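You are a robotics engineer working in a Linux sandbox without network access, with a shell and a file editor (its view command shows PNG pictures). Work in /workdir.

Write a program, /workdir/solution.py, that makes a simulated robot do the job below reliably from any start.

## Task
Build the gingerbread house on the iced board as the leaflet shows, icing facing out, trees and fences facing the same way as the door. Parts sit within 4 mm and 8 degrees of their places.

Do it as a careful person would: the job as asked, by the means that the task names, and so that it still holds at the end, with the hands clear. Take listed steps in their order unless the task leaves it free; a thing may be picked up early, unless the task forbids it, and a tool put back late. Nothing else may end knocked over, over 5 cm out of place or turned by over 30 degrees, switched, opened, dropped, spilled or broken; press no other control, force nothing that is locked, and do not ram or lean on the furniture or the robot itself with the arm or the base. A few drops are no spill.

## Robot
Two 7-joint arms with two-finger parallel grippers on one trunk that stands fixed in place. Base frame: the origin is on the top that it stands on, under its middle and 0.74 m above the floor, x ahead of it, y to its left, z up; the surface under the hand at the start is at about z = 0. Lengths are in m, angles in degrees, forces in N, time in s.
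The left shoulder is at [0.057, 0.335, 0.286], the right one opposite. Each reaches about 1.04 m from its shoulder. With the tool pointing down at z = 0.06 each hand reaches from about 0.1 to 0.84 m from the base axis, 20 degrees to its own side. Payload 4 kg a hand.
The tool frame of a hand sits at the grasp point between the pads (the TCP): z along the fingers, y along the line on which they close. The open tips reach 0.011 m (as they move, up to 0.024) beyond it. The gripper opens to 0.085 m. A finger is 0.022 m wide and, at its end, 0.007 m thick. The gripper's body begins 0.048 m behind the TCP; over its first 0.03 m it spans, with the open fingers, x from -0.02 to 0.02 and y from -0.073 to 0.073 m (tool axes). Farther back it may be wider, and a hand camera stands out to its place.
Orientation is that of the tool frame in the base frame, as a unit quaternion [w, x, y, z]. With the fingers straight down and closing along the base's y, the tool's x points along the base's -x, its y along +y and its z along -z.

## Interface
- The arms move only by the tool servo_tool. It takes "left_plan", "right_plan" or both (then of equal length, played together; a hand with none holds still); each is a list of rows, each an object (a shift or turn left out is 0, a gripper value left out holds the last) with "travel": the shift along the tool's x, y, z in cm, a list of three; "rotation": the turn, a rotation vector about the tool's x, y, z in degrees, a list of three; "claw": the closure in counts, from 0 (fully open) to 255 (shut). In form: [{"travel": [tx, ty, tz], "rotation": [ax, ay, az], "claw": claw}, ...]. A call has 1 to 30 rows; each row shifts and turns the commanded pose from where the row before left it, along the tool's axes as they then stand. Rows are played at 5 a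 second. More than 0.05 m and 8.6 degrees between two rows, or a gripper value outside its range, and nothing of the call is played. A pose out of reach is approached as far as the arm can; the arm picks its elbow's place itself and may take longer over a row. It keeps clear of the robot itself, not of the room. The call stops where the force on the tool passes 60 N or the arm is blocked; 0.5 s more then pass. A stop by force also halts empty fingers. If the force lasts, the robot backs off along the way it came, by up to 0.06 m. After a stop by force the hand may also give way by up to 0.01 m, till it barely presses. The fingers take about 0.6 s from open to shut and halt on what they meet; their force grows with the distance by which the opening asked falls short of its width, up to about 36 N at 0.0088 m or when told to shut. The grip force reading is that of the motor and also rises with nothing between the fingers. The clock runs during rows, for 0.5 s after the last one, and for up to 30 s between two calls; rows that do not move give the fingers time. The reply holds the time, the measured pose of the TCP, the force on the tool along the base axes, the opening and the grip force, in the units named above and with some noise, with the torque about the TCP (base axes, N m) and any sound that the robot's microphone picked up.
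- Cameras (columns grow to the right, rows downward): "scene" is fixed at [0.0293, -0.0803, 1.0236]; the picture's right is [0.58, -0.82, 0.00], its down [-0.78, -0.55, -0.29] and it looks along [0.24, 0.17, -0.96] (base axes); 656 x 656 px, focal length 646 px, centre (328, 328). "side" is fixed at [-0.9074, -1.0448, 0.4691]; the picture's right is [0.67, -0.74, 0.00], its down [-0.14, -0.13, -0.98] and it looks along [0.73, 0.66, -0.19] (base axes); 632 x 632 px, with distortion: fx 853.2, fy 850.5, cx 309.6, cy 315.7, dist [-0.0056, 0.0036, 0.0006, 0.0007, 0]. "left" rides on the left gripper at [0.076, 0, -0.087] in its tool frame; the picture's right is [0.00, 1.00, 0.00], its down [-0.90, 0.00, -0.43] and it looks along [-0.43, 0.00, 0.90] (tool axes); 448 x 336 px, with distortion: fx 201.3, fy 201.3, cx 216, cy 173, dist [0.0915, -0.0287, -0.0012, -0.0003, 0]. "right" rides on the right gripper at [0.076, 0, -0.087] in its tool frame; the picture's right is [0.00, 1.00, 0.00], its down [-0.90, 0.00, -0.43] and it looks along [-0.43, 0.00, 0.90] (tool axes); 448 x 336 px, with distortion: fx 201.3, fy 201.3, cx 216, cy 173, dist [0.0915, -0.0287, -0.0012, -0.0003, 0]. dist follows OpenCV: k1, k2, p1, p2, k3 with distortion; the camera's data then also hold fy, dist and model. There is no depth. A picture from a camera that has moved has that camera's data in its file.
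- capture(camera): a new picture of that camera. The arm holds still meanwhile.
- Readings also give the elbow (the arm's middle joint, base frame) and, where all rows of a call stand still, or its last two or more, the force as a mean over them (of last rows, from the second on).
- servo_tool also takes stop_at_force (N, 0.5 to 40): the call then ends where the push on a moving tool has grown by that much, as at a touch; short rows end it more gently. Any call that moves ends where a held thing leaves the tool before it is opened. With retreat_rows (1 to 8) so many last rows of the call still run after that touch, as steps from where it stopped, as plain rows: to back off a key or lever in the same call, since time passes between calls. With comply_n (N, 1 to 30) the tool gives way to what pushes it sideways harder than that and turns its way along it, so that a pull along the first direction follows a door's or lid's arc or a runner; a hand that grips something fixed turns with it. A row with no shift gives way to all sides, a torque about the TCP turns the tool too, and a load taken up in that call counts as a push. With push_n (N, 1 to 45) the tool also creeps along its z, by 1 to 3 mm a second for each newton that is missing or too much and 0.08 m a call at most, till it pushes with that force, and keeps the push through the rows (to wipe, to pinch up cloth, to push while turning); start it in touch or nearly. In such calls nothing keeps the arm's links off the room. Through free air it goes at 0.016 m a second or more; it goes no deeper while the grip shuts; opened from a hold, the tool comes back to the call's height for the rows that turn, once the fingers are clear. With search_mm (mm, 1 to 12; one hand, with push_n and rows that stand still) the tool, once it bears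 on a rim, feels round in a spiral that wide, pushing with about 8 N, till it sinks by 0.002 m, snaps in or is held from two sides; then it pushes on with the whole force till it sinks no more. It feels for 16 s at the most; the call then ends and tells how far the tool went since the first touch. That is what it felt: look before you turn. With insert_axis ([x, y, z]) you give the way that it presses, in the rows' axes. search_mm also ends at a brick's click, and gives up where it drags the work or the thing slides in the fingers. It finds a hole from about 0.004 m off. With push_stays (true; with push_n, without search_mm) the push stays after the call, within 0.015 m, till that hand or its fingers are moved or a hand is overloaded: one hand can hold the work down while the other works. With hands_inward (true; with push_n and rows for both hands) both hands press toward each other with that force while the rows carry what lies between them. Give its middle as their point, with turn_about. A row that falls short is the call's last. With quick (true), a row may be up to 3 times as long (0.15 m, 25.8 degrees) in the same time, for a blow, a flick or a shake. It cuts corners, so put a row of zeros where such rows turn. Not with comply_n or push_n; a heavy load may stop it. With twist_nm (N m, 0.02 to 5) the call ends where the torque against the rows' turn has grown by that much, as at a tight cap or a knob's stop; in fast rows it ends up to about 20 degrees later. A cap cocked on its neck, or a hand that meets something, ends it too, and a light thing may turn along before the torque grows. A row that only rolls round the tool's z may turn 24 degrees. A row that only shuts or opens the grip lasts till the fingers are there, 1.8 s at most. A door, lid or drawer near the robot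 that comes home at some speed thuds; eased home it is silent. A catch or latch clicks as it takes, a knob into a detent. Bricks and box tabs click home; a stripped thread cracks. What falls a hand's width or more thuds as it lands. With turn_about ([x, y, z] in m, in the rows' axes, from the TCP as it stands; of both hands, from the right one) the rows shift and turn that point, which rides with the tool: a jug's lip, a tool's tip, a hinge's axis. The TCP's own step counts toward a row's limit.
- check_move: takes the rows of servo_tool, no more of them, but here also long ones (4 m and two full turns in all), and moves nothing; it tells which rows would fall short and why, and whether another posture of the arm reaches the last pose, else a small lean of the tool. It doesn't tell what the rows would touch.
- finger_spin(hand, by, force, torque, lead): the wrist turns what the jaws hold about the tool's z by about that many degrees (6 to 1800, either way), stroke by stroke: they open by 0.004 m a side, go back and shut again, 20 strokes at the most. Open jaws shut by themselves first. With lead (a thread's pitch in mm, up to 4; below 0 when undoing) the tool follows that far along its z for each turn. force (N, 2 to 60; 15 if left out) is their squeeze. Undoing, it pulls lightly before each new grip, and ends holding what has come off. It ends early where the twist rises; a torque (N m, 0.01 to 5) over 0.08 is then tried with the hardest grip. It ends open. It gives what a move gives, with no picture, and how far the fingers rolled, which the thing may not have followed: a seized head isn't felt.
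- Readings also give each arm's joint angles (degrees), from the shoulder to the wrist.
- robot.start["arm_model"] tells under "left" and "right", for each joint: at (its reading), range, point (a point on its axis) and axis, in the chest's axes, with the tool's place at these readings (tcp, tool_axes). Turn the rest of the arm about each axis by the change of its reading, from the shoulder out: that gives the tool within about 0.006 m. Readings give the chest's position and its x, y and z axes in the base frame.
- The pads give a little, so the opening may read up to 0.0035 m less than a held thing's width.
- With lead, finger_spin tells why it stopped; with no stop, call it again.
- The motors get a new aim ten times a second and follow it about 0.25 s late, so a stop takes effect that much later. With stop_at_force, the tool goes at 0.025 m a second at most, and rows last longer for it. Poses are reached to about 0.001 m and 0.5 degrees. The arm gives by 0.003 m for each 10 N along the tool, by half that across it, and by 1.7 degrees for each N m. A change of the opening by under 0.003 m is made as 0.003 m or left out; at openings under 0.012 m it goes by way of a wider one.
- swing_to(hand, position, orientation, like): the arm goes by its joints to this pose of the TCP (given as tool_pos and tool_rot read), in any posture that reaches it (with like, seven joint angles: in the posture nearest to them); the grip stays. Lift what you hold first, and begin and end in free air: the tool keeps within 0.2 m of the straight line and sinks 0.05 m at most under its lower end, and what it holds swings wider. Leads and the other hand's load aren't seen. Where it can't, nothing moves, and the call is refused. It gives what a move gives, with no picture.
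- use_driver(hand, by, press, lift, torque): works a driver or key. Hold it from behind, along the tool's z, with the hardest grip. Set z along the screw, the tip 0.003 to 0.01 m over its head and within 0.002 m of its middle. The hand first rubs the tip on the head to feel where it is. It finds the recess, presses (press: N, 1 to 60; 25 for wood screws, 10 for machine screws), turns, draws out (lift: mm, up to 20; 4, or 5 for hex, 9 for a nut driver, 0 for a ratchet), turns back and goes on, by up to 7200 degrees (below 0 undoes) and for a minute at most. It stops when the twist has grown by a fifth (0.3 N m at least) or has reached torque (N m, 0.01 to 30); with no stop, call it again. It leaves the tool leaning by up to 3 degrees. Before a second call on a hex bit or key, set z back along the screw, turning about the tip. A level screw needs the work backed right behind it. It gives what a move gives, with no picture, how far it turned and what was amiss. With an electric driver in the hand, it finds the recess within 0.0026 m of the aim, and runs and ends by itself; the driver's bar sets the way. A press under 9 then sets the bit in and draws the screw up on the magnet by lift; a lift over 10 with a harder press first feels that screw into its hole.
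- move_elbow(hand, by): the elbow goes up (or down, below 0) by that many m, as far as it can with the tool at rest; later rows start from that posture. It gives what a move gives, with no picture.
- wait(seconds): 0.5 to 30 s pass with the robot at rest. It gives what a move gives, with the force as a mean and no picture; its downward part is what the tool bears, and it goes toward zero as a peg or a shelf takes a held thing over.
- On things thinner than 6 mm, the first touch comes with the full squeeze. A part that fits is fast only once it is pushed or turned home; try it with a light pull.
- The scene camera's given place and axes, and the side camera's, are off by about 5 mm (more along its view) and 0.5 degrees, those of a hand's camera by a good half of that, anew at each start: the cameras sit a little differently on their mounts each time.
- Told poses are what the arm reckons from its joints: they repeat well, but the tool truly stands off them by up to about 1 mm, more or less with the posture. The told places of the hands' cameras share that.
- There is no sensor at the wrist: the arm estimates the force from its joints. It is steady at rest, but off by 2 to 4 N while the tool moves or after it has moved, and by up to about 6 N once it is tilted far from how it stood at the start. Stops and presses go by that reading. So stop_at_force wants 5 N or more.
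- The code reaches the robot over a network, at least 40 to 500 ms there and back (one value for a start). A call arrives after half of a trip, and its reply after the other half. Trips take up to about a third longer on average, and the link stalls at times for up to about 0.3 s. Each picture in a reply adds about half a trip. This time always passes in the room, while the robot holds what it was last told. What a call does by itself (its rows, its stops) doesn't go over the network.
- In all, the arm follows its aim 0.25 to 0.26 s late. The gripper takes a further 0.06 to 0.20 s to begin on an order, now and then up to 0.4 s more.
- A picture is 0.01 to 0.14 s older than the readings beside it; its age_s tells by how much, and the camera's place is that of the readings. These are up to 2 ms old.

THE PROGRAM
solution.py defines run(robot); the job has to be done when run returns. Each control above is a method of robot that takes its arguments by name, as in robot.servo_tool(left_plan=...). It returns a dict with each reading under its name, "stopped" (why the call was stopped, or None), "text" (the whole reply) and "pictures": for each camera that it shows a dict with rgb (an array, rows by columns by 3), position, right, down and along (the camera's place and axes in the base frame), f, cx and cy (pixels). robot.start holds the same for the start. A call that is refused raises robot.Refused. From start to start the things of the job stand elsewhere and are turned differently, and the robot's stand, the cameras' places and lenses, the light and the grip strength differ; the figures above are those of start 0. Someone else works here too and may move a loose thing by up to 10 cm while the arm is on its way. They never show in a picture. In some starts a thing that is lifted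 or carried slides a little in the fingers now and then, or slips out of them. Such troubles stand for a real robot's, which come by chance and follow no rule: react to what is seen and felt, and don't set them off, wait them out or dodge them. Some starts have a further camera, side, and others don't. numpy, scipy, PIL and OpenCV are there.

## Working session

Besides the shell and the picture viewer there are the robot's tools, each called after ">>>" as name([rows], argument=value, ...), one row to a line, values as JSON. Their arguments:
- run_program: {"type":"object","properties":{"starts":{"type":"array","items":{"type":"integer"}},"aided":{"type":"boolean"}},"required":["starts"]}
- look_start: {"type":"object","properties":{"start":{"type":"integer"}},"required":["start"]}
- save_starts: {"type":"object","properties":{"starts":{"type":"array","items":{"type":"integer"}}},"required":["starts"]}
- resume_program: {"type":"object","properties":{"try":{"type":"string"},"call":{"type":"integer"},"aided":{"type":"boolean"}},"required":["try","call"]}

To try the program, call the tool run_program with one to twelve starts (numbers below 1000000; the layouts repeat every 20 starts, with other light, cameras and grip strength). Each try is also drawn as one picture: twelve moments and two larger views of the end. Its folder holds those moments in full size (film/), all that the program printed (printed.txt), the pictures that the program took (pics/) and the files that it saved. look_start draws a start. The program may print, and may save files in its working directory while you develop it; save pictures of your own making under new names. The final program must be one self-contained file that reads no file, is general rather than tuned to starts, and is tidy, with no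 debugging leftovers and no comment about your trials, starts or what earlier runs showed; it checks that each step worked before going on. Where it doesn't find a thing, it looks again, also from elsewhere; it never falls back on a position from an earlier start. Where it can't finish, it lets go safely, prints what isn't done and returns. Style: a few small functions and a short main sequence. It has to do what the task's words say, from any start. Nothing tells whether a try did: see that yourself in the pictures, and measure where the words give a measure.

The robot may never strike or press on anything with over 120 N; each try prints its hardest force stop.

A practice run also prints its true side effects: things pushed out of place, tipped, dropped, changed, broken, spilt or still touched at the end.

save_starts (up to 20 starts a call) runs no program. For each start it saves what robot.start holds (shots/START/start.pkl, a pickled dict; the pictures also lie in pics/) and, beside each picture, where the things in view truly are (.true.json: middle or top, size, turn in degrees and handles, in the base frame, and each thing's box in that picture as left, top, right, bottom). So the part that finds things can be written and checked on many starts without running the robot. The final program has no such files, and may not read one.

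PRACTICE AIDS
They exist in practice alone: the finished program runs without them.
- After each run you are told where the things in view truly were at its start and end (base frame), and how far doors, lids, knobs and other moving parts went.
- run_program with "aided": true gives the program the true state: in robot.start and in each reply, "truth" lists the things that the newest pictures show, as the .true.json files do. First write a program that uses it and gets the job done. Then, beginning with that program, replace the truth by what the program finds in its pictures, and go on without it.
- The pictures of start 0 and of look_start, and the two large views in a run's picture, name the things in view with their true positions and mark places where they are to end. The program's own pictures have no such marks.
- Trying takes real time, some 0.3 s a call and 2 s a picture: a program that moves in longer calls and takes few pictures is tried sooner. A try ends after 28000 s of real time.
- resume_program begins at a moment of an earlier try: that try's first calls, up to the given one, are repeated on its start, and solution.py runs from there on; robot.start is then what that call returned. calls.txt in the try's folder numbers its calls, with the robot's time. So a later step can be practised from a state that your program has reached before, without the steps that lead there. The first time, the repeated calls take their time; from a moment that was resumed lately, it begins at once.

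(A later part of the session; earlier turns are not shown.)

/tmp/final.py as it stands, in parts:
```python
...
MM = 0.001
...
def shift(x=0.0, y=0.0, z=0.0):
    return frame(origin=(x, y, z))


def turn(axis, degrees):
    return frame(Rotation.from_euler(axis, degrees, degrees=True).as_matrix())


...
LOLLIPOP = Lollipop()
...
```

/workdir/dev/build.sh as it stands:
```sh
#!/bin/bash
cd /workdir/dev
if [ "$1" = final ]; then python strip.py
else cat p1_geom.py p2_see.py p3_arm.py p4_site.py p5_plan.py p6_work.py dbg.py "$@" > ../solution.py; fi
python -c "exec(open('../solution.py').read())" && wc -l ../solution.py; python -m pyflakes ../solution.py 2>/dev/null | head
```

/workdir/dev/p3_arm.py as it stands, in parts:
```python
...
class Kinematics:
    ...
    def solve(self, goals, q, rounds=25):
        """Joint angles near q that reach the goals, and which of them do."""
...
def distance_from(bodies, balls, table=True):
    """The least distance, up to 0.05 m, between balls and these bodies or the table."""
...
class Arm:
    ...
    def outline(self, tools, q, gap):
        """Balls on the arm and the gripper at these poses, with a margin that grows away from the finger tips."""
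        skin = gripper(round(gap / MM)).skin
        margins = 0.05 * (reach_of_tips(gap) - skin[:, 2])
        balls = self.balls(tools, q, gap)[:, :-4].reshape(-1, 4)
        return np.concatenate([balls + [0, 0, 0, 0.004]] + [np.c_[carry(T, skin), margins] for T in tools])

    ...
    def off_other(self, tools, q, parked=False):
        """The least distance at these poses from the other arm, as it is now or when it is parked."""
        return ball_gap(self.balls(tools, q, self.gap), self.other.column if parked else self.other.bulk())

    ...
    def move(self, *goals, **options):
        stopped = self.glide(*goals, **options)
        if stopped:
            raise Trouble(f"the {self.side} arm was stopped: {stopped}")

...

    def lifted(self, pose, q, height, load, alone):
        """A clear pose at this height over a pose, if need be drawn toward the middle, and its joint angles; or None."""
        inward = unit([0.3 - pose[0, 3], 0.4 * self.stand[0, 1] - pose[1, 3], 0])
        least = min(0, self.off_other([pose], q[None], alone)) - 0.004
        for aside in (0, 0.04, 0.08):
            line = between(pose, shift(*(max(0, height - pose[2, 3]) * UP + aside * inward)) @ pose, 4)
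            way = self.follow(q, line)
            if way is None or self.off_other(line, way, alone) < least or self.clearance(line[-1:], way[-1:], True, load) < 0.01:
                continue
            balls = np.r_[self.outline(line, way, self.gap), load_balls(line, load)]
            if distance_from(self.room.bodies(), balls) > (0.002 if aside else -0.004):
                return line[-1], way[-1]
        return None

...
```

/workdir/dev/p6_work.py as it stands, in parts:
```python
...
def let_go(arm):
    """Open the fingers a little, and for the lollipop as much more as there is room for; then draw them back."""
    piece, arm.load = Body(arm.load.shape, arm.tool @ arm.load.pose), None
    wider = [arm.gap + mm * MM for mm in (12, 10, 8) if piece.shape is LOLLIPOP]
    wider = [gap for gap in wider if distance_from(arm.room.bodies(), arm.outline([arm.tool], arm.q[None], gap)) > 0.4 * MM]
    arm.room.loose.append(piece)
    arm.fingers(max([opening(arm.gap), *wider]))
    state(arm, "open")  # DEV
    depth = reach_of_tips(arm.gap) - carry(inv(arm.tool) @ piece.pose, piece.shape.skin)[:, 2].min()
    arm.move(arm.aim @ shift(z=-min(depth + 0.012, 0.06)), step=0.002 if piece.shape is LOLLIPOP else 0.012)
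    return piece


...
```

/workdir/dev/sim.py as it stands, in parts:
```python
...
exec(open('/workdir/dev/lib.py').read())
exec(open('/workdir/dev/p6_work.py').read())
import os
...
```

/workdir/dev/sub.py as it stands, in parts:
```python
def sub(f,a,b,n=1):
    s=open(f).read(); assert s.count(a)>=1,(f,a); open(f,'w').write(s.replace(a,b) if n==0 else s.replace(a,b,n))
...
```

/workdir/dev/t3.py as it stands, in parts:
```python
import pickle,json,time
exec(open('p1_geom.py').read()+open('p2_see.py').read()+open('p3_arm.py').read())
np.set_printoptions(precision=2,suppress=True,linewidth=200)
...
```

```bash
cd /workdir/dev; cat p4_site.py; cat sub.py; cat t81.py
```

```text
# ---------------------------------------------------------------- finding things

KIT = {GABLE: 2, SLAB: 2, WALL: 2, FENCE: 2, TREE: 2, CHIMNEY: 1, LOLLIPOP: 1}


def play_in_hand(load):
    """How far a load may be from where it is thought to be: it slides and pivots between the pads, but hardly else."""
    across = abs(load.pose[1, :3]) > 0.9
    if load.shape is LOLLIPOP:
        return spread(np.where(across, 0.6, 1.5), 2)
    return spread(np.where(across, 0.6, 3), np.where(across, 6, 0.1 if load.shape.flat else 0.5))


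def fit_resting(shots, part, guess, bodies):
    """Fit a piece that keeps its height and its tilt."""
    axes = abs(guess[:3, :3].T)
    sigma = spread(axes @ [4, 4, 0.4], axes @ [0.2, 0.2, 5])
    return fit(shots, part, guess, sigma, bodies, floor=part.flat * 0.021)


def find_stick(overlay, ball, bodies):
    """The lollipop whose ball is at this point. Its stick is faint on the board, but white, which a slot is not.

    From a ball on the table the stick may also lean up on something.
    """
    stick, found = np.outer(np.linspace(6, 40, 9) * MM, UP), []
    leans = [(82, 1.0)] + [(100, 0.8), (115, 0.8)] * bool(ball[2] < 0.02)
    for heading, (lean, trust) in product(range(0, 360, 10), leans):
        guess = shift(*ball) @ turn("z", heading) @ turn("y", lean) @ shift(*-LOLLIPOP.ball)
        match = fit_resting(overlay.shots, LOLLIPOP, guess, bodies)
        found.append(Body(LOLLIPOP, match.pose, trust * match.share * overlay.whiteness(carry(match.pose, stick))))
    return max(found, key=lambda piece: piece.share * (not any(overlap(piece, other) for other in bodies)))


def is_upright(piece):
    return piece.pose[2, 2] > 0.95


def overlap(first, second):
    """Whether two bodies take up the same room; a fallen lollipop may lie hard against another."""
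    points = carry(inv(first.pose) @ second.pose, second.shape.filling(3 * MM))
    return first.shape.distance(points).min() < (-MM if first.shape is LOLLIPOP else MM)


class Site:
    """The robot's arms and cameras, and the room as far as they have seen it; lost: built pieces that were not to be seen."""

    def __init__(self, robot):
        self.robot, self.room, self.camera = robot, Room(), Camera(spread(8, 0.6))
        self.arms = [Arm(robot, side, self.room) for side in ("left", "right")]
        self.arms[0].other, self.arms[1].other = self.arms[::-1]
        self.surveyed, self.up_to_date, self.lost = False, False, []

    def overview(self):
        data = self.robot.capture(camera="scene")["pictures"]["scene"]
        shot = Shot(data, self.camera, [], np.concatenate([arm.bulk() for arm in self.arms]) * [1, 1, 1, 1.15])
        keep(shot, "scene")  # DEV
        return shot

    def find_board(self, shots, sigma):
        """The board's pose. Each picture judges the guesses by itself, as the cameras may not yet agree."""
        guesses = Overlay(shots).search(BOARD, shift(z=0.018), 4) + [body.pose for body in [self.room.board] if body]
        found, built = Match(), self.room.built
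        for guess in guesses:
            views = [fit([shot], BOARD, guess, sigma, built) for shot in shots]
            found = max(found, Match(guess, sum(v.met for v in views), sum(v.due for v in views)), key=lambda m: m.evidence)
        if found.met:
            found.pose = fit(shots, BOARD, found.pose, sigma, built, reaches=(9, 6, 4, 3, 2, 2)).pose
        return found

    def get_bearings(self, offset):
        """Draw the hands back, and find the board and the leaflet behind it well enough to move about."""
        scene = [self.overview()]
        for arm in self.arms:
            if offset:
                arm.go_to_any([shift(0.3 + offset, 0.55 * arm.stand[0, 1] + offset, 0.29) @ DOWN])
            else:
                arm.move(frame(arm.tool[:3, :3], (min(arm.tool[0, 3], 0.36), arm.tool[1, 3], 0.29)))
        hands = [arm.look() for arm in self.arms]
        for arm in self.arms:
            arm.park()
        scene.append(self.overview())
        for shots in (scene, hands):
            found = self.find_board(shots, spread(9, [0.5, 0.5, 5]))
            say("board", found)  # DEV
            if found.share > 0.7:
                break
        else:
            raise Trouble("the board is not to be seen")
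        board = self.room.board = Body(BOARD, found.pose)
        far_edge = carry(board.pose, BOARD.skin)[:, 0].max()
        behind = (TABLE[..., 0] > far_edge + 0.04) & (abs(TABLE[..., 1] - board.middle[1]) < 0.35)
        guesses = Overlay(shots, [board]).search(LEAFLET, np.eye(4), 5, 0, np.arange(-16, 17, 2), behind)
        found = best_fit(shots, LEAFLET, guesses, spread([9, 9, 2], [0.5, 0.5, 5]), [board])
        say("leaflet", found)  # DEV
        if found.share < 0.3:
            raise Trouble("the leaflet is not to be seen")
        self.room.fixed[1:] = Body(LEAFLET, found.pose), Body(WINDOW_WALL, found.pose)
        self.room.unseen = Body(UNSEEN, found.pose)
        return shots

    def tour(self, offset):
        """Pictures of the board from close by, and of the table on both sides of it."""
        near, wide = [], []
        for arm, side in zip(self.arms, (1, -1)):
            arm.clear_the_way()
            near += [arm.view(self.room.board.pose[:3, 3], 0.24, -side * heading, tilt)
                     for heading, tilt in ((90, 32), (45, 10), (-15, 32))]
            wide += [arm.view((x + offset, side * (y + offset), 0), 0.33, 0, 12)
                     for x, y in ((0.17, 0.12), (0.38, 0.22), (0.38, 0.45), (0.17, 0.45))]
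        self.arms[1].park()
        return [shot for shot in near if shot], [shot for shot in wide if shot]

    def first_survey(self, offset):
        """Find the board, true the cameras up against it, and find the pieces."""
        first, room = self.get_bearings(offset), self.room
        near, wide = self.tour(offset)
        found = self.find_board(near, spread([9, 9, 1], [0.1, 0.1, 5]))
        say("board", found, len(near), len(wide))  # DEV
        if found.share < 0.7:
            raise Trouble("the board is not to be seen")
        if first[0].camera is self.camera:
            correction = found.pose @ inv(room.board.pose)
            self.camera.mount = inv(first[0].told) @ correction @ first[0].told
            for body in room.fixed[1:] + [room.unseen]:
                body.pose = correction @ body.pose
        shots = first + near + wide
        room.board.pose = calibrate(shots, found.pose)
        balance_white(shots, room.board.pose)
        say("board", show(room.board.pose), [show(c.mount) for c in (self.camera, self.arms[0].camera, self.arms[1].camera)])  # DEV
        self.take_stock(shots[1:])
        self.surveyed = True

    def survey(self, offset):
        """Look everywhere again, as things are not where they were."""
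        room = self.room
        room.clutter = None
        near, wide = self.tour(offset)
        shots = [self.overview()] + near + wide
        found = self.find_board(shots, spread([9, 9, 0.3], [0.05, 0.05, 5]))
        say("board", found)  # DEV
        if found.share < 0.5:
            raise Trouble("the board is not to be seen")
        room.move_board(found.pose)
        self.take_stock(shots)

    def candidates(self, overlay, part, count, former):
        """Bodies that may be the loose pieces of a kind, the likeliest first.

        Once work has begun, one may have fallen on the board or a rack, and the lollipop may stand on or in the board.
        """
        shots, pieces = overlay.shots, self.room.pieces()
        guesses = overlay.search(part, part.rest, count + 5, part.flat * 0.02) + [p.pose for p in former if p.shape is part]
        fits = [(fit_resting(shots, part, T, pieces), 1.0) for T in guesses]
        if self.surveyed and not part.flat:
            guesses = [T for z in (0.018, 0.009) for T in overlay.search(part, shift(z=z) @ part.rest, count + 5)]
            if part is LOLLIPOP:
                guesses += [T for z in (0.018, 0.006) for T in overlay.search(part, shift(z=z), 2, angles=np.zeros(1))]
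            fits += [(fit(shots, part, T, spread(4, 6), pieces), 0.8) for T in guesses]
        found = sorted((Body(part, match.pose, trust * match.share) for match, trust in fits), key=lambda piece: -piece.share)
        if self.surveyed and part is LOLLIPOP and found and not is_upright(found[0]):
            return [find_stick(overlay, carry(found[0].pose, LOLLIPOP.ball), pieces)]
        return found

    def take_stock(self, shots):
        """Find the pieces that are still loose, and whatever else stands on the table."""
        room = self.room
        overlay, former, room.loose = Overlay(shots, room.fixed[:2] + room.built), room.loose, []
        for part, count in KIT.items():
            count -= sum(piece.shape is part for piece in room.built)
            if part is LOLLIPOP:
                overlay = Overlay(shots, room.fixed[:2] + room.pieces())
            for piece in self.candidates(overlay, part, count, former) if count else []:
                if count and piece.share > 0.45 and not any(overlap(piece, other) for other in room.pieces()):
                    room.loose.append(piece)
                    count -= 1
                    say("  found", part.name, show(piece.pose), "%.2f" % piece.share, error(self, piece))  # DEV
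            if count: say("  MISSING", part.name)  # DEV
        room.clutter = cKDTree(Overlay(shots, room.fixed[:2] + [room.board] + room.pieces()).clutter())

    def refit(self, piece, shot, trust):
        """Make sure that a loose piece is still in its place, and correct its pose by this picture as far as trusted."""
        found = fit_resting([shot], piece.shape, piece.pose, self.room.pieces(piece))
        distance, angle = apart(piece.pose @ shift(*piece.shape.middle), found.pose @ shift(*piece.shape.middle))
        say("  refit", piece.shape.name, show(inv(piece.pose) @ found.pose), "%d/%d" % (found.met, found.due), error(self, Body(piece.shape, found.pose)))  # DEV
        if found.share < 0.52 * piece.share or distance > 9 * MM or angle > 12:
            raise Trouble(f"the {piece.shape.name} is not where it was")
        piece.pose = piece.pose @ motion(twist_of(inv(piece.pose) @ found.pose) * trust)

    def close_view(self, target, *direction):
        for arm in sorted(self.arms, key=lambda arm: norm(arm.stand[0, :2] - target[:2])):
            shot = arm.clear_the_way() and arm.view(target, *direction)
            if shot:
                return shot
        raise Trouble("no hand can get a close look")

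    def shows_door(self, piece):
        """Look at the faces of a flat piece, and turn its pose so that the icing is toward -y; tells whether it has a door."""
        for way in np.sign(piece.pose[0, 1]) * np.array([1, -1]):
            heading = np.degrees(np.arctan2(way * piece.pose[1, 1], way * piece.pose[0, 1]))
            shot = self.close_view(piece.middle, 0.24, heading, 42, (15, -15, 40, -40), (1, 0.7))
            self.refit(piece, shot, [0.5, 0, 0, 0, 0, 0])
            front, icing, red = face_colours(shot, piece, self.room.pieces(piece))
            say("  face", front, "icing %.2f red %.2f" % (icing, red))  # DEV
            if icing > 0.1:
                piece.pose = piece.pose @ turn("z", 0 if front else 180)
                return red > 0.5
        raise Trouble(f"the icing of the {piece.shape.name} is not to be seen")

    def true_up(self, shots, bodies):
        """True pictures up against the board, whose place is taken as the first of them has it."""
        room = self.room
        level, free = spread([4, 4, 0.2], [0.03, 0.03, 2]), spread(2, 0.25)
        board = fit(shots, BOARD, room.board.pose, level, bodies, slack=spread(1, 0.2)).pose
        board = fit(shots[:1], BOARD, board, level / 2, bodies, (4, 2, 1.5)).pose
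        views = [fit([shot], BOARD, board, free, bodies, slack=np.zeros(6)) for shot in shots]
        say("  board", show(inv(room.board.pose) @ board), [("%d/%d" % (v.met, v.due), show(inv(board) @ v.pose)) for v in views])  # DEV
        if sum(view.met - 0.4 * view.due for view in views) < 0:
            raise Trouble("the board is not where it was")
        room.move_board(board)
        for shot, view in zip(shots, views):
            shot.nudge = inv(shot.pose) @ board @ inv(view.pose) @ shot.pose
        return shots

    def regard(self, worker, piece, sigma):
        """The pose of a piece on or over the board, measured against the board."""
        room, part, guess = self.room, piece.shape, piece.pose
        shots = self.true_up([worker.look(), worker.other.look()], room.pieces(piece) + [piece])
        found = fit(shots, part, guess, sigma, room.pieces(piece), floor=room.icing)
        if found.met < 0.7 * found.due - 3:
            slid = [guess @ shift(*part.middle) @ shift(x, 0, z) @ turn("y", a) @ shift(*-part.middle)
                    for x in (0, -0.007, 0.007) for z in (0, -0.007, 0.006, 0.012) for a in (0, -14, 14)]
            other = best_fit(shots, part, slid, sigma, room.pieces(piece), floor=room.icing)
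            say("  slid?", "%d/%d" % (found.met, found.due), "%d/%d" % (other.met, other.due), show(inv(guess) @ other.pose))  # DEV
            if other.share > 0.65 and other.evidence > found.evidence + 12:
                found = other
        note_fit(shots, part, guess, found.pose, room)  # DEV
        say("  regard", part.name, show(inv(guess) @ found.pose), "%d/%d" % (found.met, found.due), error(self, Body(part, found.pose)))  # DEV
        if found.met < 0.4 * found.due - 6:
            raise Trouble(f"the {part.name} is not to be seen where it should be")
        return found.pose

    def look_over(self):
        """Measure the built pieces anew from three sides, and note which of them are lost."""
        room, lost = self.room, []
        house, heading = carry(room.board.pose, (0, 0, 0.03)), np.degrees(np.arctan2(*room.board.pose[1::-1, 0]))
        shots = [self.close_view(house + 0.03 * np.cos(np.radians(a)) * -room.board.pose[:3, 0], 0.25, heading + a, 35)
                 for a in (0, 90, 180)]
        self.true_up(shots, room.pieces())
        for piece in room.built:
            leans = [piece.pose @ turn("x", a) for a in ((0, -4, 4) if piece.shape.flat else (0,))]
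            found = best_fit(shots, piece.shape, leans, spread(1.5, [3, 1, 1]), room.pieces(piece), floor=room.icing)
            note_fit(shots, piece.shape, piece.pose, found.pose, room)  # DEV
            say("  over", piece.shape.name, show(inv(piece.pose) @ found.pose), "%d/%d" % (found.met, found.due), error(self, Body(piece.shape, found.pose)))  # DEV
            if found.evidence > 10 and piece.shape is not WALL:
                piece.pose = found.pose
            elif found.met < 0.35 * found.due - 6:
                lost.append(piece)
        self.lost = lost
def sub(f,a,b,n=1):
    s=open(f).read(); assert s.count(a)>=1,(f,a); open(f,'w').write(s.replace(a,b) if n==0 else s.replace(a,b,n))
def cut(f,a,b,new):
    s=open(f).read(); i=s.index(a); j=s.index(b,i) if b else len(s); open(f,'w').write(s[:i]+new+s[j:])
__name__='x'
exec(open('sim.py').read())
_co=carry_out
def carry_out(site,step,piece=None):
    _co(site,step,piece)
    if step.name=='lollipop':
        pickle.dump([(a.q,a.tool,a.gap) for a in site.arms],open('dead8.pkl','wb'))
        for a in site.arms: print(a.side,a.q.round(),show(a.tool),a.gap)
site=rehearse(8,[7,8,9])
```

```bash
cd /workdir/dev; mkdir -p old/081; cp p?_*.py old/081/; cat > /tmp/e.py <<'EOF'
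import sys; sys.path.insert(0,'/workdir/dev')
from sub import *
sub('p4_site.py','''            slid = [guess @ shift(*part.middle) @ shift(x, 0, z) @ turn("y", a) @ shift(*-part.middle)
                    for x in (0, -0.007, 0.007) for z in (0, -0.007, 0.006, 0.012) for a in (0, -14, 14)]
''','''            pivots = (0,) if part is LOLLIPOP else (0, -14, 14)
            slid = [guess @ shift(*part.middle) @ shift(x, 0, z) @ turn("y", a) @ shift(*-part.middle)
                    for x, z, a in product((0, -0.007, 0.007), (0, -0.007, 0.006, 0.012), pivots)]
''')
sub('p6_work.py','''    arm.move(arm.aim @ shift(z=-min(depth + 0.012, 0.06)), step=0.002 if piece.shape is LOLLIPOP else 0.012)
    return piece
''','''    arm.draw_back(min(depth + 0.012, 0.06), step=0.002 if piece.shape is LOLLIPOP else 0.012)
    return piece
''')
sub('p3_arm.py','''    def lifted(self, pose, q, height, load, alone):
''','''    def draw_back(self, distance, step):
        """Go back along the fingers by this distance, or by less where the arm would meet something fixed."""
        for share in (1, 0.85, 0.7, 0.6, 0.5):
            goal = self.aim @ shift(z=-share * distance)
            q = self.kin.solve(goal[None], self.q[None])[0]
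            if distance_from(self.room.fixed, self.outline([goal], q, self.gap), False) > 0:
                break
        self.move(goal, step=step)

    def lifted(self, pose, q, height, load, alone):
''')
sub('p3_arm.py','''        least = min(0, self.off_other([pose], q[None], alone)) - 0.004
        for aside''','''        least = min(0, self.off_other([pose], q[None], alone)) - 0.004
        graze = min(-0.004, distance_from(self.room.fixed, self.outline([pose], q[None], self.gap), False) - MM)
        for aside''')
sub('p3_arm.py','''(0.002 if aside else -0.004):''','''(0.002 if aside else graze):''')
EOF
python /tmp/e.py; cat p5_plan.py; cat sim.py
```

```text
# ---------------------------------------------------------------- the leaflet, and how to carry out a step of it

@dataclass(eq=False)
class Way:
    """A piece's poses from its seat: down to just over it, and then into the mouth of its slot."""
    approach: list
    dip: list

    def turned(self, T):
        """The same way for a piece that is turned by T in its seat."""
        return Way(*[list(inv(T) @ np.array(poses) @ T) for poses in (self.approach, self.dip)])


@dataclass(eq=False)
class Step:
    """A piece's seat on the board, the ways that lead there, and the turns that leave it alike."""
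    name: str
    part: Part
    seat: np.ndarray
    ways: list
    turns: tuple = (0,)
    door: bool = False
    aside: bool = False


def up(mm, heading=0):
    return shift(z=mm * MM) @ turn("z", heading)


def corner_first(half_length, tilt):
    """Ways that dip one corner into the slot and slide it to the end, so that the other corner must fit."""
    def pose(side, along, height, share):
        corner = side * half_length * MM
        return shift(corner + side * along * MM, 0, height * MM) @ turn("y", side * tilt * share) @ shift(-corner)

    return [Way([pose(s, -2.2, 38, 1), pose(s, -2.2, 17, 1)],
                [pose(s, -2.2, 14, 1), pose(s, -2.2, 9.3, 1), pose(s, 1.2, 9.3, 1), pose(s, 1.8, 6.5, 0), up(6)])
            for s in (1, -1)]


def leaflet_steps():
    def slot(x, y, heading=0):
        return shift(x * MM, y * MM, -12 * MM) @ turn("z", heading)

    def roof(side):
        return slot(0, 35, 90 - 90 * side) @ shift(52 * MM, 0, 61 * MM) @ turn("y", 40) @ shift(x=-34.2 * MM) @ turn("z", 90)

    between_gables = [Way([up(85, a), up(40, a), up(40), up(18)], [up(14), up(8)]) for a in (25, -25)]
    uphill = shift(y=3 * MM)
    down_to_hooks = [Way([uphill @ up(30), uphill @ up(12)], [uphill @ up(4), uphill @ up(1.5), up(1.5)])]
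    sides = (("left", -1), ("right", 1))
    return [Step("door gable", GABLE, slot(0, -10), corner_first(45, 3.5), door=True),
            Step("window gable", GABLE, slot(0, 80, 180), corner_first(45, 3.5)),
            *[Step(f"{name} wall", WALL, slot(41.5 * s, 35, 90 * s), between_gables) for name, s in sides],
            *[Step(f"{name} roof slab", SLAB, roof(s), down_to_hooks, (0, 180)) for name, s in sides],
            Step("chimney", CHIMNEY, slot(0, 35) @ up(103), [Way([up(35), up(10)], [up(5), up(3)])], (0, 180)),
            *[Step(f"{name} tree", TREE, slot(66 * s, -52), corner_first(9, 13)) for name, s in sides],
            Step("lollipop", LOLLIPOP, slot(26, -52), [Way([up(40), up(18)], [up(14), up(8)])], tuple(range(0, 360, 15))),
            *[Step(f"{name} fence", FENCE, slot(52 * s, -94), corner_first(30, 5)) for name, s in sides]]


@dataclass(eq=False)
class Plan:
    """held: the piece in the tool frame; seat and way as in a step; above: the shift by which the piece is lifted;
    q_pick, q_seat and q_entry: joint angles over the piece, at its seat and over its seat; gap: the opening to take it."""
    cost: float
    arm: Arm
    held: np.ndarray
    width: float
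    seat: np.ndarray
    way: Way
    q_pick: np.ndarray
    q_seat: np.ndarray
    q_entry: np.ndarray = None
    above: np.ndarray = None
    gap: float = None


def tilt_of(T):
    """The angle between a pose's z and the vertical."""
    return np.degrees(np.arccos(abs(T[..., 2, 2]).clip(max=1)))


def hides_stick(piece, grasp):
    """Whether this is the lollipop, and the camera of a hand at this pose has its stick behind its ball."""
    return piece.shape is LOLLIPOP and unit((inv(piece.pose) @ grasp @ LENS)[:3, 3] - LOLLIPOP.ball)[2] > 0.87


def grasps(room, piece, holds):
    """The free tool poses that take these holds of a piece, each with the width there and how awkward it is."""
    ground = 0.018 if piece.bottom > 0.009 else 0.0
    spins = range(0, 180, 20) if piece.shape is LOLLIPOP and is_upright(piece) else [0]
    for grip in holds:
        reach, skin = reach_of_tips(grip.width), gripper(round(opening(grip.width) / MM)).skin
        tips = [(a, b * grip.width / 2, reach) for a in (-0.011, 0.011) for b in (-1, 1)]
        for spin, flip, lean in product(spins, (0, 180), grip.leans):
            G = turn("z", spin) @ grip.pose @ turn("y", lean) @ turn("z", flip) @ shift(z=0.011 - reach)
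            G = piece.pose @ shift(z=max(0, grip.floor - carry(G, tips)[:, 2].min())) @ G
            G = shift(z=max(0, ground + 1.5 * MM - carry(G, tips)[:, 2].min())) @ G
            if G[2, 2] < -0.45 and distance_from(room.pieces(piece), np.insert(carry(G, skin), 3, 0, 1), False) > 0:
                yield G, grip.width, grip.cost + (tilt_of(G) / 28) ** 2 + 4 * room.bumps_near(G) + 4 * hides_stick(piece, G)


def opening(width, play=0.006):
    """How far the fingers open round a piece; unless more play is asked for, just enough to let it go."""
    return min(width + play, 0.08)


def tightness(arm, poses, q, gap, piece):
    """The cost of how near the arm comes to other things at these poses: infinite if it would touch them."""
    room, balls = arm.room, arm.outline(poses, q, gap)
    free = min(distance_from(room.fixed + room.pieces(piece), balls, False), arm.off_itself(poses, q),
               arm.off_other(poses, q, True) - 0.01)
    if min(free, distance_from([room.board], balls)) < 0.4 * MM:
        return np.inf
    return 3 * ramp(free, 0.015, 0) + min(6.0, ramp(room.off_clutter(balls), 0.01, 0).sum() / 40)


def lift_for(room, piece, grasp, width):
    """The shift that lifts a piece free, or None.

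    It leads straight up or, from under something, back along the fingers or toward the lollipop's tip.
    """
    skin = carry(piece.pose, piece.shape.skin)
    lowest = Body(gripper(round(opening(width, 0.016) / MM)), grasp).bottom
    height = max(skin[:, 2].max() + 0.018 - lowest, 0.035)
    back = grasp[:3, 2] / grasp[2, 2]
    slant = UP + np.cross(grasp[:3, 1], np.cross(grasp[:3, 1], piece.pose[:3, 2])) * [0.6, 0.6, 0]
    overhangs = room.fixed + [p for p in room.built if p.shape in (GABLE, SLAB) and piece.shape is LOLLIPOP]
    for lift in height * np.array([UP] if piece.shape.flat else [UP, back, 1.5 * back, slant]):
        path = np.r_[np.linspace(lift / 2, lift, 3), lift + np.outer([0.02, 0.04], UP)]
        if distance_from(overhangs, np.insert(np.concatenate(path[:, None] + skin[::5]), 3, 0.004, 1)) > 0:
            return shift(*lift)
    return None


def work_out(plan, piece):
    """Complete a plan by the moves at both ends, and add to its cost; tells whether they can be made."""
    arm, room = plan.arm, plan.arm.room
    grasp = piece.pose @ inv(plan.held)
    plan.above = lift_for(room, piece, grasp, plan.width)
    if plan.above is None:
        return False
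    pick = np.array([grasp, *between(grasp, plan.above @ grasp, 6)])
    place = room.board.pose @ plan.seat @ np.array([np.eye(4), plan.way.dip[1], *plan.way.approach[::-1]]) @ inv(plan.held)
    q_pick, q_place = arm.follow(plan.q_pick, pick), arm.follow(plan.q_seat, place)
    if q_pick is None or q_place is None:
        return False
    plan.q_pick, plan.q_entry = q_pick[-1], q_place[-1]
    plan.cost += tightness(arm, place, q_place, opening(plan.width), piece)
    plays = [(0.007, 0)] if room.bumps_near(grasp) else [(0.016, 0), (0.007, 5)]
    for play, penalty in plays if plan.cost < np.inf else ():
        plan.gap = opening(plan.width, play)
        cost = tightness(arm, pick, q_pick, plan.gap, piece)
        if cost < np.inf:
            plan.cost += cost + penalty
            return True
    return False


def can_carry(plan, piece):
    arm, room = plan.arm, plan.arm.room
    start = plan.above @ piece.pose @ inv(plan.held)
    entry = room.board.pose @ plan.seat @ plan.way.approach[0] @ inv(plan.held)
    with room.without(piece), arm.supposing(plan.width):
        return arm.route(start, plan.q_pick, entry, plan.q_entry, Body(piece.shape, plan.held), alone=True) is not None


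def plans(arms, step, piece):
    """The ways to bring a piece to its seat with one grasp, best first. A wall's iced side is left to the other hand."""
    board, rough, done = arms[0].room.board.pose, [], []
    found = list(grasps(arms[0].room, piece, piece.shape.holds + piece.shape.makeshifts * step.aside))
    if not found:
        return
    tools, widths, awkward = map(np.array, zip(*found))
    held = inv(tools) @ piece.pose
    for arm in arms:
        q_pick, pick_cost = arm.kin.postures(tools)
        options = [(i, step.seat @ turn("z", a)) for i in np.flatnonzero(np.isfinite(pick_cost)) for a in step.turns]
        options = [(i, seat) for i, seat in options if (seat @ inv(held[i]))[2, 2] < -0.25]
        if options:
            seated = np.array([board @ seat @ inv(held[i]) for i, seat in options])
            for (i, seat), tilt, q, cost in zip(options, tilt_of(seated), *arm.kin.postures(seated)):
                cost += pick_cost[i] + awkward[i] + (tilt / 45) ** 2 + abs(q - q_pick[i]).max() / 150
                cost += 1.5 * (piece.shape is WALL and (board @ seat)[1, 1] * arm.stand[0, 1] < 0)
                ways = [way.turned(inv(step.seat) @ seat) for way in step.ways]
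                rough += [Plan(cost, arm, held[i], widths[i], seat, way, q_pick[i], q) for way in ways]
    rough = sorted((plan for plan in rough if plan.cost < 20), key=lambda plan: plan.cost)
    while rough or done:
        best = min(done, key=lambda plan: plan.cost, default=None)
        if rough and (best is None or rough[0].cost < best.cost):
            plan = rough.pop(0)
            if work_out(plan, piece):
                done.append(plan)
        else:
            done.remove(best)
            if can_carry(best, piece):
                yield best


def facing(arm, target, across):
    """Postures from which an arm's camera sees a point, those first that are near and look along a direction."""
    q, lenses = arm.kin.repertoire
    sight = target - lenses[:, :3, 3]
    x, y, z = np.einsum("nij,ni->jn", lenses[:, :3, :3], sight)
    distance = norm(sight, axis=1)
    keep = np.flatnonzero((abs(x) < 0.65 * z) & (abs(y + 0.2 * z) < 0.32 * z) & (abs(distance - 0.27) < 0.11))
    keep = keep[np.argsort(distance[keep] / (0.3 + abs(unit(sight[keep]) @ across)) + 0.01 * arm.kin.strain(q[keep]))]
    return lenses[keep] @ inv(LENS), q[keep]


def lookouts(plan, load):
    """Poses and joint angles from which the other hand sees the load's place when poised and its height when seated.

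    Those come first that leave the least doubt.
    """
    worker, watcher, room, part = plan.arm, plan.arm.other, plan.arm.room, load.shape
    poses = [room.board.pose @ plan.seat @ T for T in (plan.way.approach[0], plan.way.approach[-1], np.eye(4))]
    tools = np.array(poses) @ inv(load.pose)
    tools = np.r_[tools, [tools[2] @ shift(z=-0.04)]]
    bulk = worker.balls(tools, worker.kin.solve(tools, [plan.q_entry] * 4)[0], plan.width)
    keep_off = np.concatenate([*bulk, worker.stand, load_balls(tools[:3], load)])
    hands = [Body(gripper(round(plan.width / MM)), tool) for tool in tools]
    known = [prior_for(part, play_in_hand(load)) + insight(worker.imagine(tools[i], [hands[i]]), part, poses[i], room)
             for i in (1, 2)]

    def doubt(tool):
        shots = [watcher.imagine(tool, [hands[i], Body(gripper(85), tool)], bulk[i, 9:-4]) for i in (1, 2)]
        total = [before + insight(shot, part, T, room) for before, shot, T in zip(known, shots, poses[1:])]
        first, last = np.sqrt(np.diagonal(inv(total), axis1=1, axis2=2))
        return norm(first * [1, 1, 1, 0.03, 0.03, 0]) + norm(last * [0, 0, 1, 0, 0.015, 0])

    def is_free(tool, q):
        balls = watcher.balls([tool], q[None], OPEN)[0, 1:]
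        return ball_gap(balls, keep_off) > 0.012 and room.clearance(balls) > 0.015 and watcher.off_itself([tool], q[None]) > 0.015

    free = (found for found in zip(*facing(watcher, carry(poses[1], part.middle), tools[1][:3, 1])) if is_free(*found))
    return sorted(islice(free, 60), key=lambda found: doubt(found[0]))


def detours(arms, step, piece):
    """Steps that lay a piece down in a free place from where one grasp brings it to its seat, with their costs."""
    room, part = arms[0].room, piece.shape
    spots = [np.array([[x, y, 0.02, 0.03]]) for x in np.arange(0.14, 0.5, 0.05) for y in np.arange(-0.35, 0.36, 0.05)]
    with room.without(piece):
        spots = [s[0, :3] for s in spots if min(distance_from(room.bodies(), s, False), room.off_clutter(s)[0]) > 0.04]
    rest = np.eye(4) if part.flat else part.rest
    rise = [inv(rest) @ up(mm) @ rest for mm in (40, 10, 5)]
    for spot in sorted(spots, key=lambda spot: norm(spot - piece.middle))[:24:2]:
        for heading in range(0, 360, 60):
            pose = shift(*spot[:2]) @ turn("z", heading) @ shift(*-carry(rest, part.middle) * [1, 1, 0]) @ rest
            aside = Step(f"{step.name} laid aside", part, inv(room.board.pose) @ pose, [Way(rise[:1], rise[1:])], aside=True)
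            first = next(plans(arms, aside, piece), None)
            with room.without(piece):
                second = first and next(plans(arms, step, Body(part, pose)), None)
            if second:
                yield first.cost + second.cost, aside
"""Kinematic rehearsal: real planning code, teleporting arms, true room."""
exec(open('/workdir/dev/lib.py').read())
exec(open('/workdir/dev/p6_work.py').read())
import os
V=os.environ.get('V'); NOTES=[]
def say(*a):
    if V: print(*a)
    s=' '.join(map(str,a)); NOTES.append(s)
def state(*a): pass
def error(*a): return ''
class Refused(Exception): pass
Fake.Refused=Refused
def glide(self,*goals,step=0.04,**o):
    last=self.aim
    for g in goals:
        way=self.follow(self.q,between(last,g,int(max(apart(last,g)[0]/.03,apart(last,g)[1]/8))+1))
        if way is None: say('OUT-OF-REACH',self.side); break
        if self.off_other([g],way[-1:])<-0.008: say('OUT-OF other',self.side); print('   meets other',self.side,'%.3f'%self.off_other([g],way[-1:]))
        self.q=way[-1]; last=g
    self.tool=self.aim=goals[-1]
def swing(self,tools,way): self.tool=self.aim=tools[-1]; self.q=way[-1]
def fingers(self,gap): self.gap=gap
def pinch(self,w): self.gap=w
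Arm.glide,Arm.swing,Arm.fingers,Arm.pinch=glide,swing,fingers,pinch
Arm.holding=lambda s:True; Arm.look=lambda s:True
class SimSite(Site):
    def __init__(s,i):
        s.room,s.arms=truth_room(i); s.robot=s.arms[0].robot
        for a in s.arms: a.reply={a.side+'_wrist_force':0}
    def refit(s,*a): pass
    def regard(s,worker,piece,sigma): return piece.pose
    def shows_door(s,piece):
        for way in np.sign(piece.pose[0,1])*np.array([1,-1]):
            heading=np.degrees(np.arctan2(way*piece.pose[1,1],way*piece.pose[0,1]))
            s.close_view(piece.middle,0.24,heading,42,(15,-15,40,-40),(1,0.7))
            if way>0: return piece.door
        return piece.door
_take=take
def take(site,step,piece):
    if piece.shape is LOLLIPOP:
        Arm.fingers=lambda s,g: setattr(s,'gap',.022 if abs(g-13*MM)<1e-6 and abs(s.gap-.038)<1e-6 else (.068 if abs(g-65*MM)<1e-6 else (.006 if g<0 else g)))
    return _take(site,step,piece)
def rehearse(i,only=None):
    site=SimSite(i); room=site.room; out='%2d'%i; t0=time.time()
    for a in site.arms: a.move(frame(a.tool[:3,:3],(min(a.tool[0,3],.36),a.tool[1,3],.29)))
    for a in site.arms: a.park()
    for k,step in enumerate(leaflet_steps()):
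        NOTES.clear(); o=' %s:'%step.part.name[:2]; t=time.time()
        try:
            if only and k not in only: raise Trouble('-')
            carry_out(site,step)
            pl=[n.split() for n in NOTES if n.startswith('  plan')]; w=[n.split() for n in NOTES if 'watch doubt' in n]
            o+='%s%s'%(pl[-1][1][0],pl[-1][3])+('x%d'%len(pl) if len(pl)>1 else '')+('NOWATCH' if w else '')
        except Trouble as e:
            o+='-' if str(e)=='-' else '<<%s x%d>>'%(e,len([n for n in NOTES if n.startswith('  plan')]))
            if not any(a.load for a in site.arms):
                seat=(room.board.pose@step.seat)[:3,3]
                room.loose.remove(min([p for p in room.loose if p.shape is step.part and getattr(p,'door',False)==step.door],key=lambda p:norm(p.middle-seat)))
            for a in site.arms: a.load=None
            room.built.append(Body(step.part,room.board.pose@step.seat))
        if any('OUT-OF' in n for n in NOTES): o+='(reach)'
        if time.time()-t>20: o+='(%.0fs)'%(time.time()-t)
        out+=o
    out+=' park %s'%[a.clear_the_way() for a in site.arms]
    print(out,'%.0fs'%(time.time()-t0),flush=True)
    return site
if __name__=='__main__':
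    for a in sys.argv[1:]:
        i,_,only=a.partition(':'); rehearse(int(i),only and [int(k) for k in only.split(',')])
```

```bash
cd /workdir/dev; export OMP_NUM_THREADS=1; (V=1 timeout 550 python t81.py > /tmp/t81.txt 2>&1 &) ; timeout 550 python sim.py 6 2>&1 | tail -5; sleep 5; tail -22 /tmp/t81.txt | cut -c1-220
```

```text
 6 ga:l0.2 ga:l0.9 wa:r0.6 wa:l1.2 ro:r2.5 ro:r6.8 ch:l0.5 tr:r2.3 tr:r2.8 lo:r5.9 fe:l2.4 fe:l3.8 park [True, True] 90s
```

```bash
sleep 45; tail -22 /tmp/t81.txt | cut -c1-220; ps aux | grep t81 | head -3
```

```text
  plan right cost 3.5 tilt 8 [-7.79  0.   68.39] ypr [180.   8. 180.] [-29.  26. -23. 118.   3.  40.  96.] [-34.  25. -48. 137.  -6.  22.  86.]
  watch [-0.19 -0.01  0.05] [ 88.  45. -12.  88.  45.  73.  -3.]
    at [-1.97  0.   40.02] ypr [-0. 13.  0.] F 0 grip 0.1
    at [-1.97  0.   19.02] ypr [ 0. 13. -0.] F 0 grip 0.1
    at [0. 0. 6.] ypr [ 0.  0. -0.] F 0 grip 0.1
    at [-0.  -0.   0.2] ypr [ 0.  0. -0.] F 0 grip 0.1
  PLACED right tree 0.2 mm 0.0 deg [-0.  -0.   0.2] ypr [-0.  0. -0.]
  PLACED right tree 0.2 mm 0.0 deg [-0.  -0.   0.2] ypr [-0.  0. -0.]
  PLACED lollipop [-137.79 -158.94  -52.  ]
  plan left cost 3.8 tilt 0 [17.45  0.   22.35] ypr [-180.  -82. -180.] [ 77.  61.   1.  50.  -1.  69. -63.] [ 74.  63.   1.  47.  -1.  71. -13.]
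  plan left cost 4.9 tilt 22 [47.75  0.   45.13] ypr [-180.  -60. -180.] [ 81.  46.   6.  91.   6.  23. -23.] [ 97.  48.   6. 114.  89.  54.  20.]
  watch [ 0.05 -0.12  0.09] [ 26.  18.  28. 130. -57.  46. -64.]
    at [ 0. -0. 40.] ypr [ 0.  0. -0.] F 0 grip 0.0
    at [ 0.  0. 18.] ypr [ 0.  0. -0.] F 0 grip 0.0
    at [0. 0. 8.] ypr [ 0.  0. -0.] F 0 grip 0.0
    at [0.  0.  0.2] ypr [0. 0. 0.] F 0 grip 0.0
  LEAN [-0.   0.  57.2]
  PLACED lollipop [-0.   0.   0.2]
  PLACED lollipop [-0.   0.   0.2]
left [ 99.  53.   6. 114.  90.  54.  15.] [ 283.66 -140.22   77.28] ypr [166.  60. 180.] 0.034
right [ 26.  18.  28. 130. -57.  46. -64.] [ 376.27 -157.84  157.08] ypr [-111.59   28.78  173.11] 0.085
 8 ga:- ga:- wa:- wa:- ro:- ro:- ch:- tr:r2.4 tr:r3.5 lo:l4.9x2(83s) fe:- fe:- park [True, True] 103s
agent     7335  0.0  0.0   4320  2676 ?        S    20:05   0:00 grep t81
```

```bash
cd /workdir/dev; ./build.sh final; python unused.py; awk '{ if (length($0)>m) m=length($0) } END {print m}' ../solution.py; grep -n "DEV\|say(\|truth\|open(" ../solution.py; cp ../solution.py final_v7.py; mkdir -p old/083; cp p?_*.py dbg.py old/083/; ls final_v*
```

```text
1996 ../solution.py
long plans 29
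unused def run
unused local rim eye
attrs set, never read []
undefined []
1996 lines; over 130: 0 over 120: 39 max 130
130
final_v1.py
final_v2.py
final_v3.py
final_v4.py
final_v5.py
final_v6.py
final_v7.py
```

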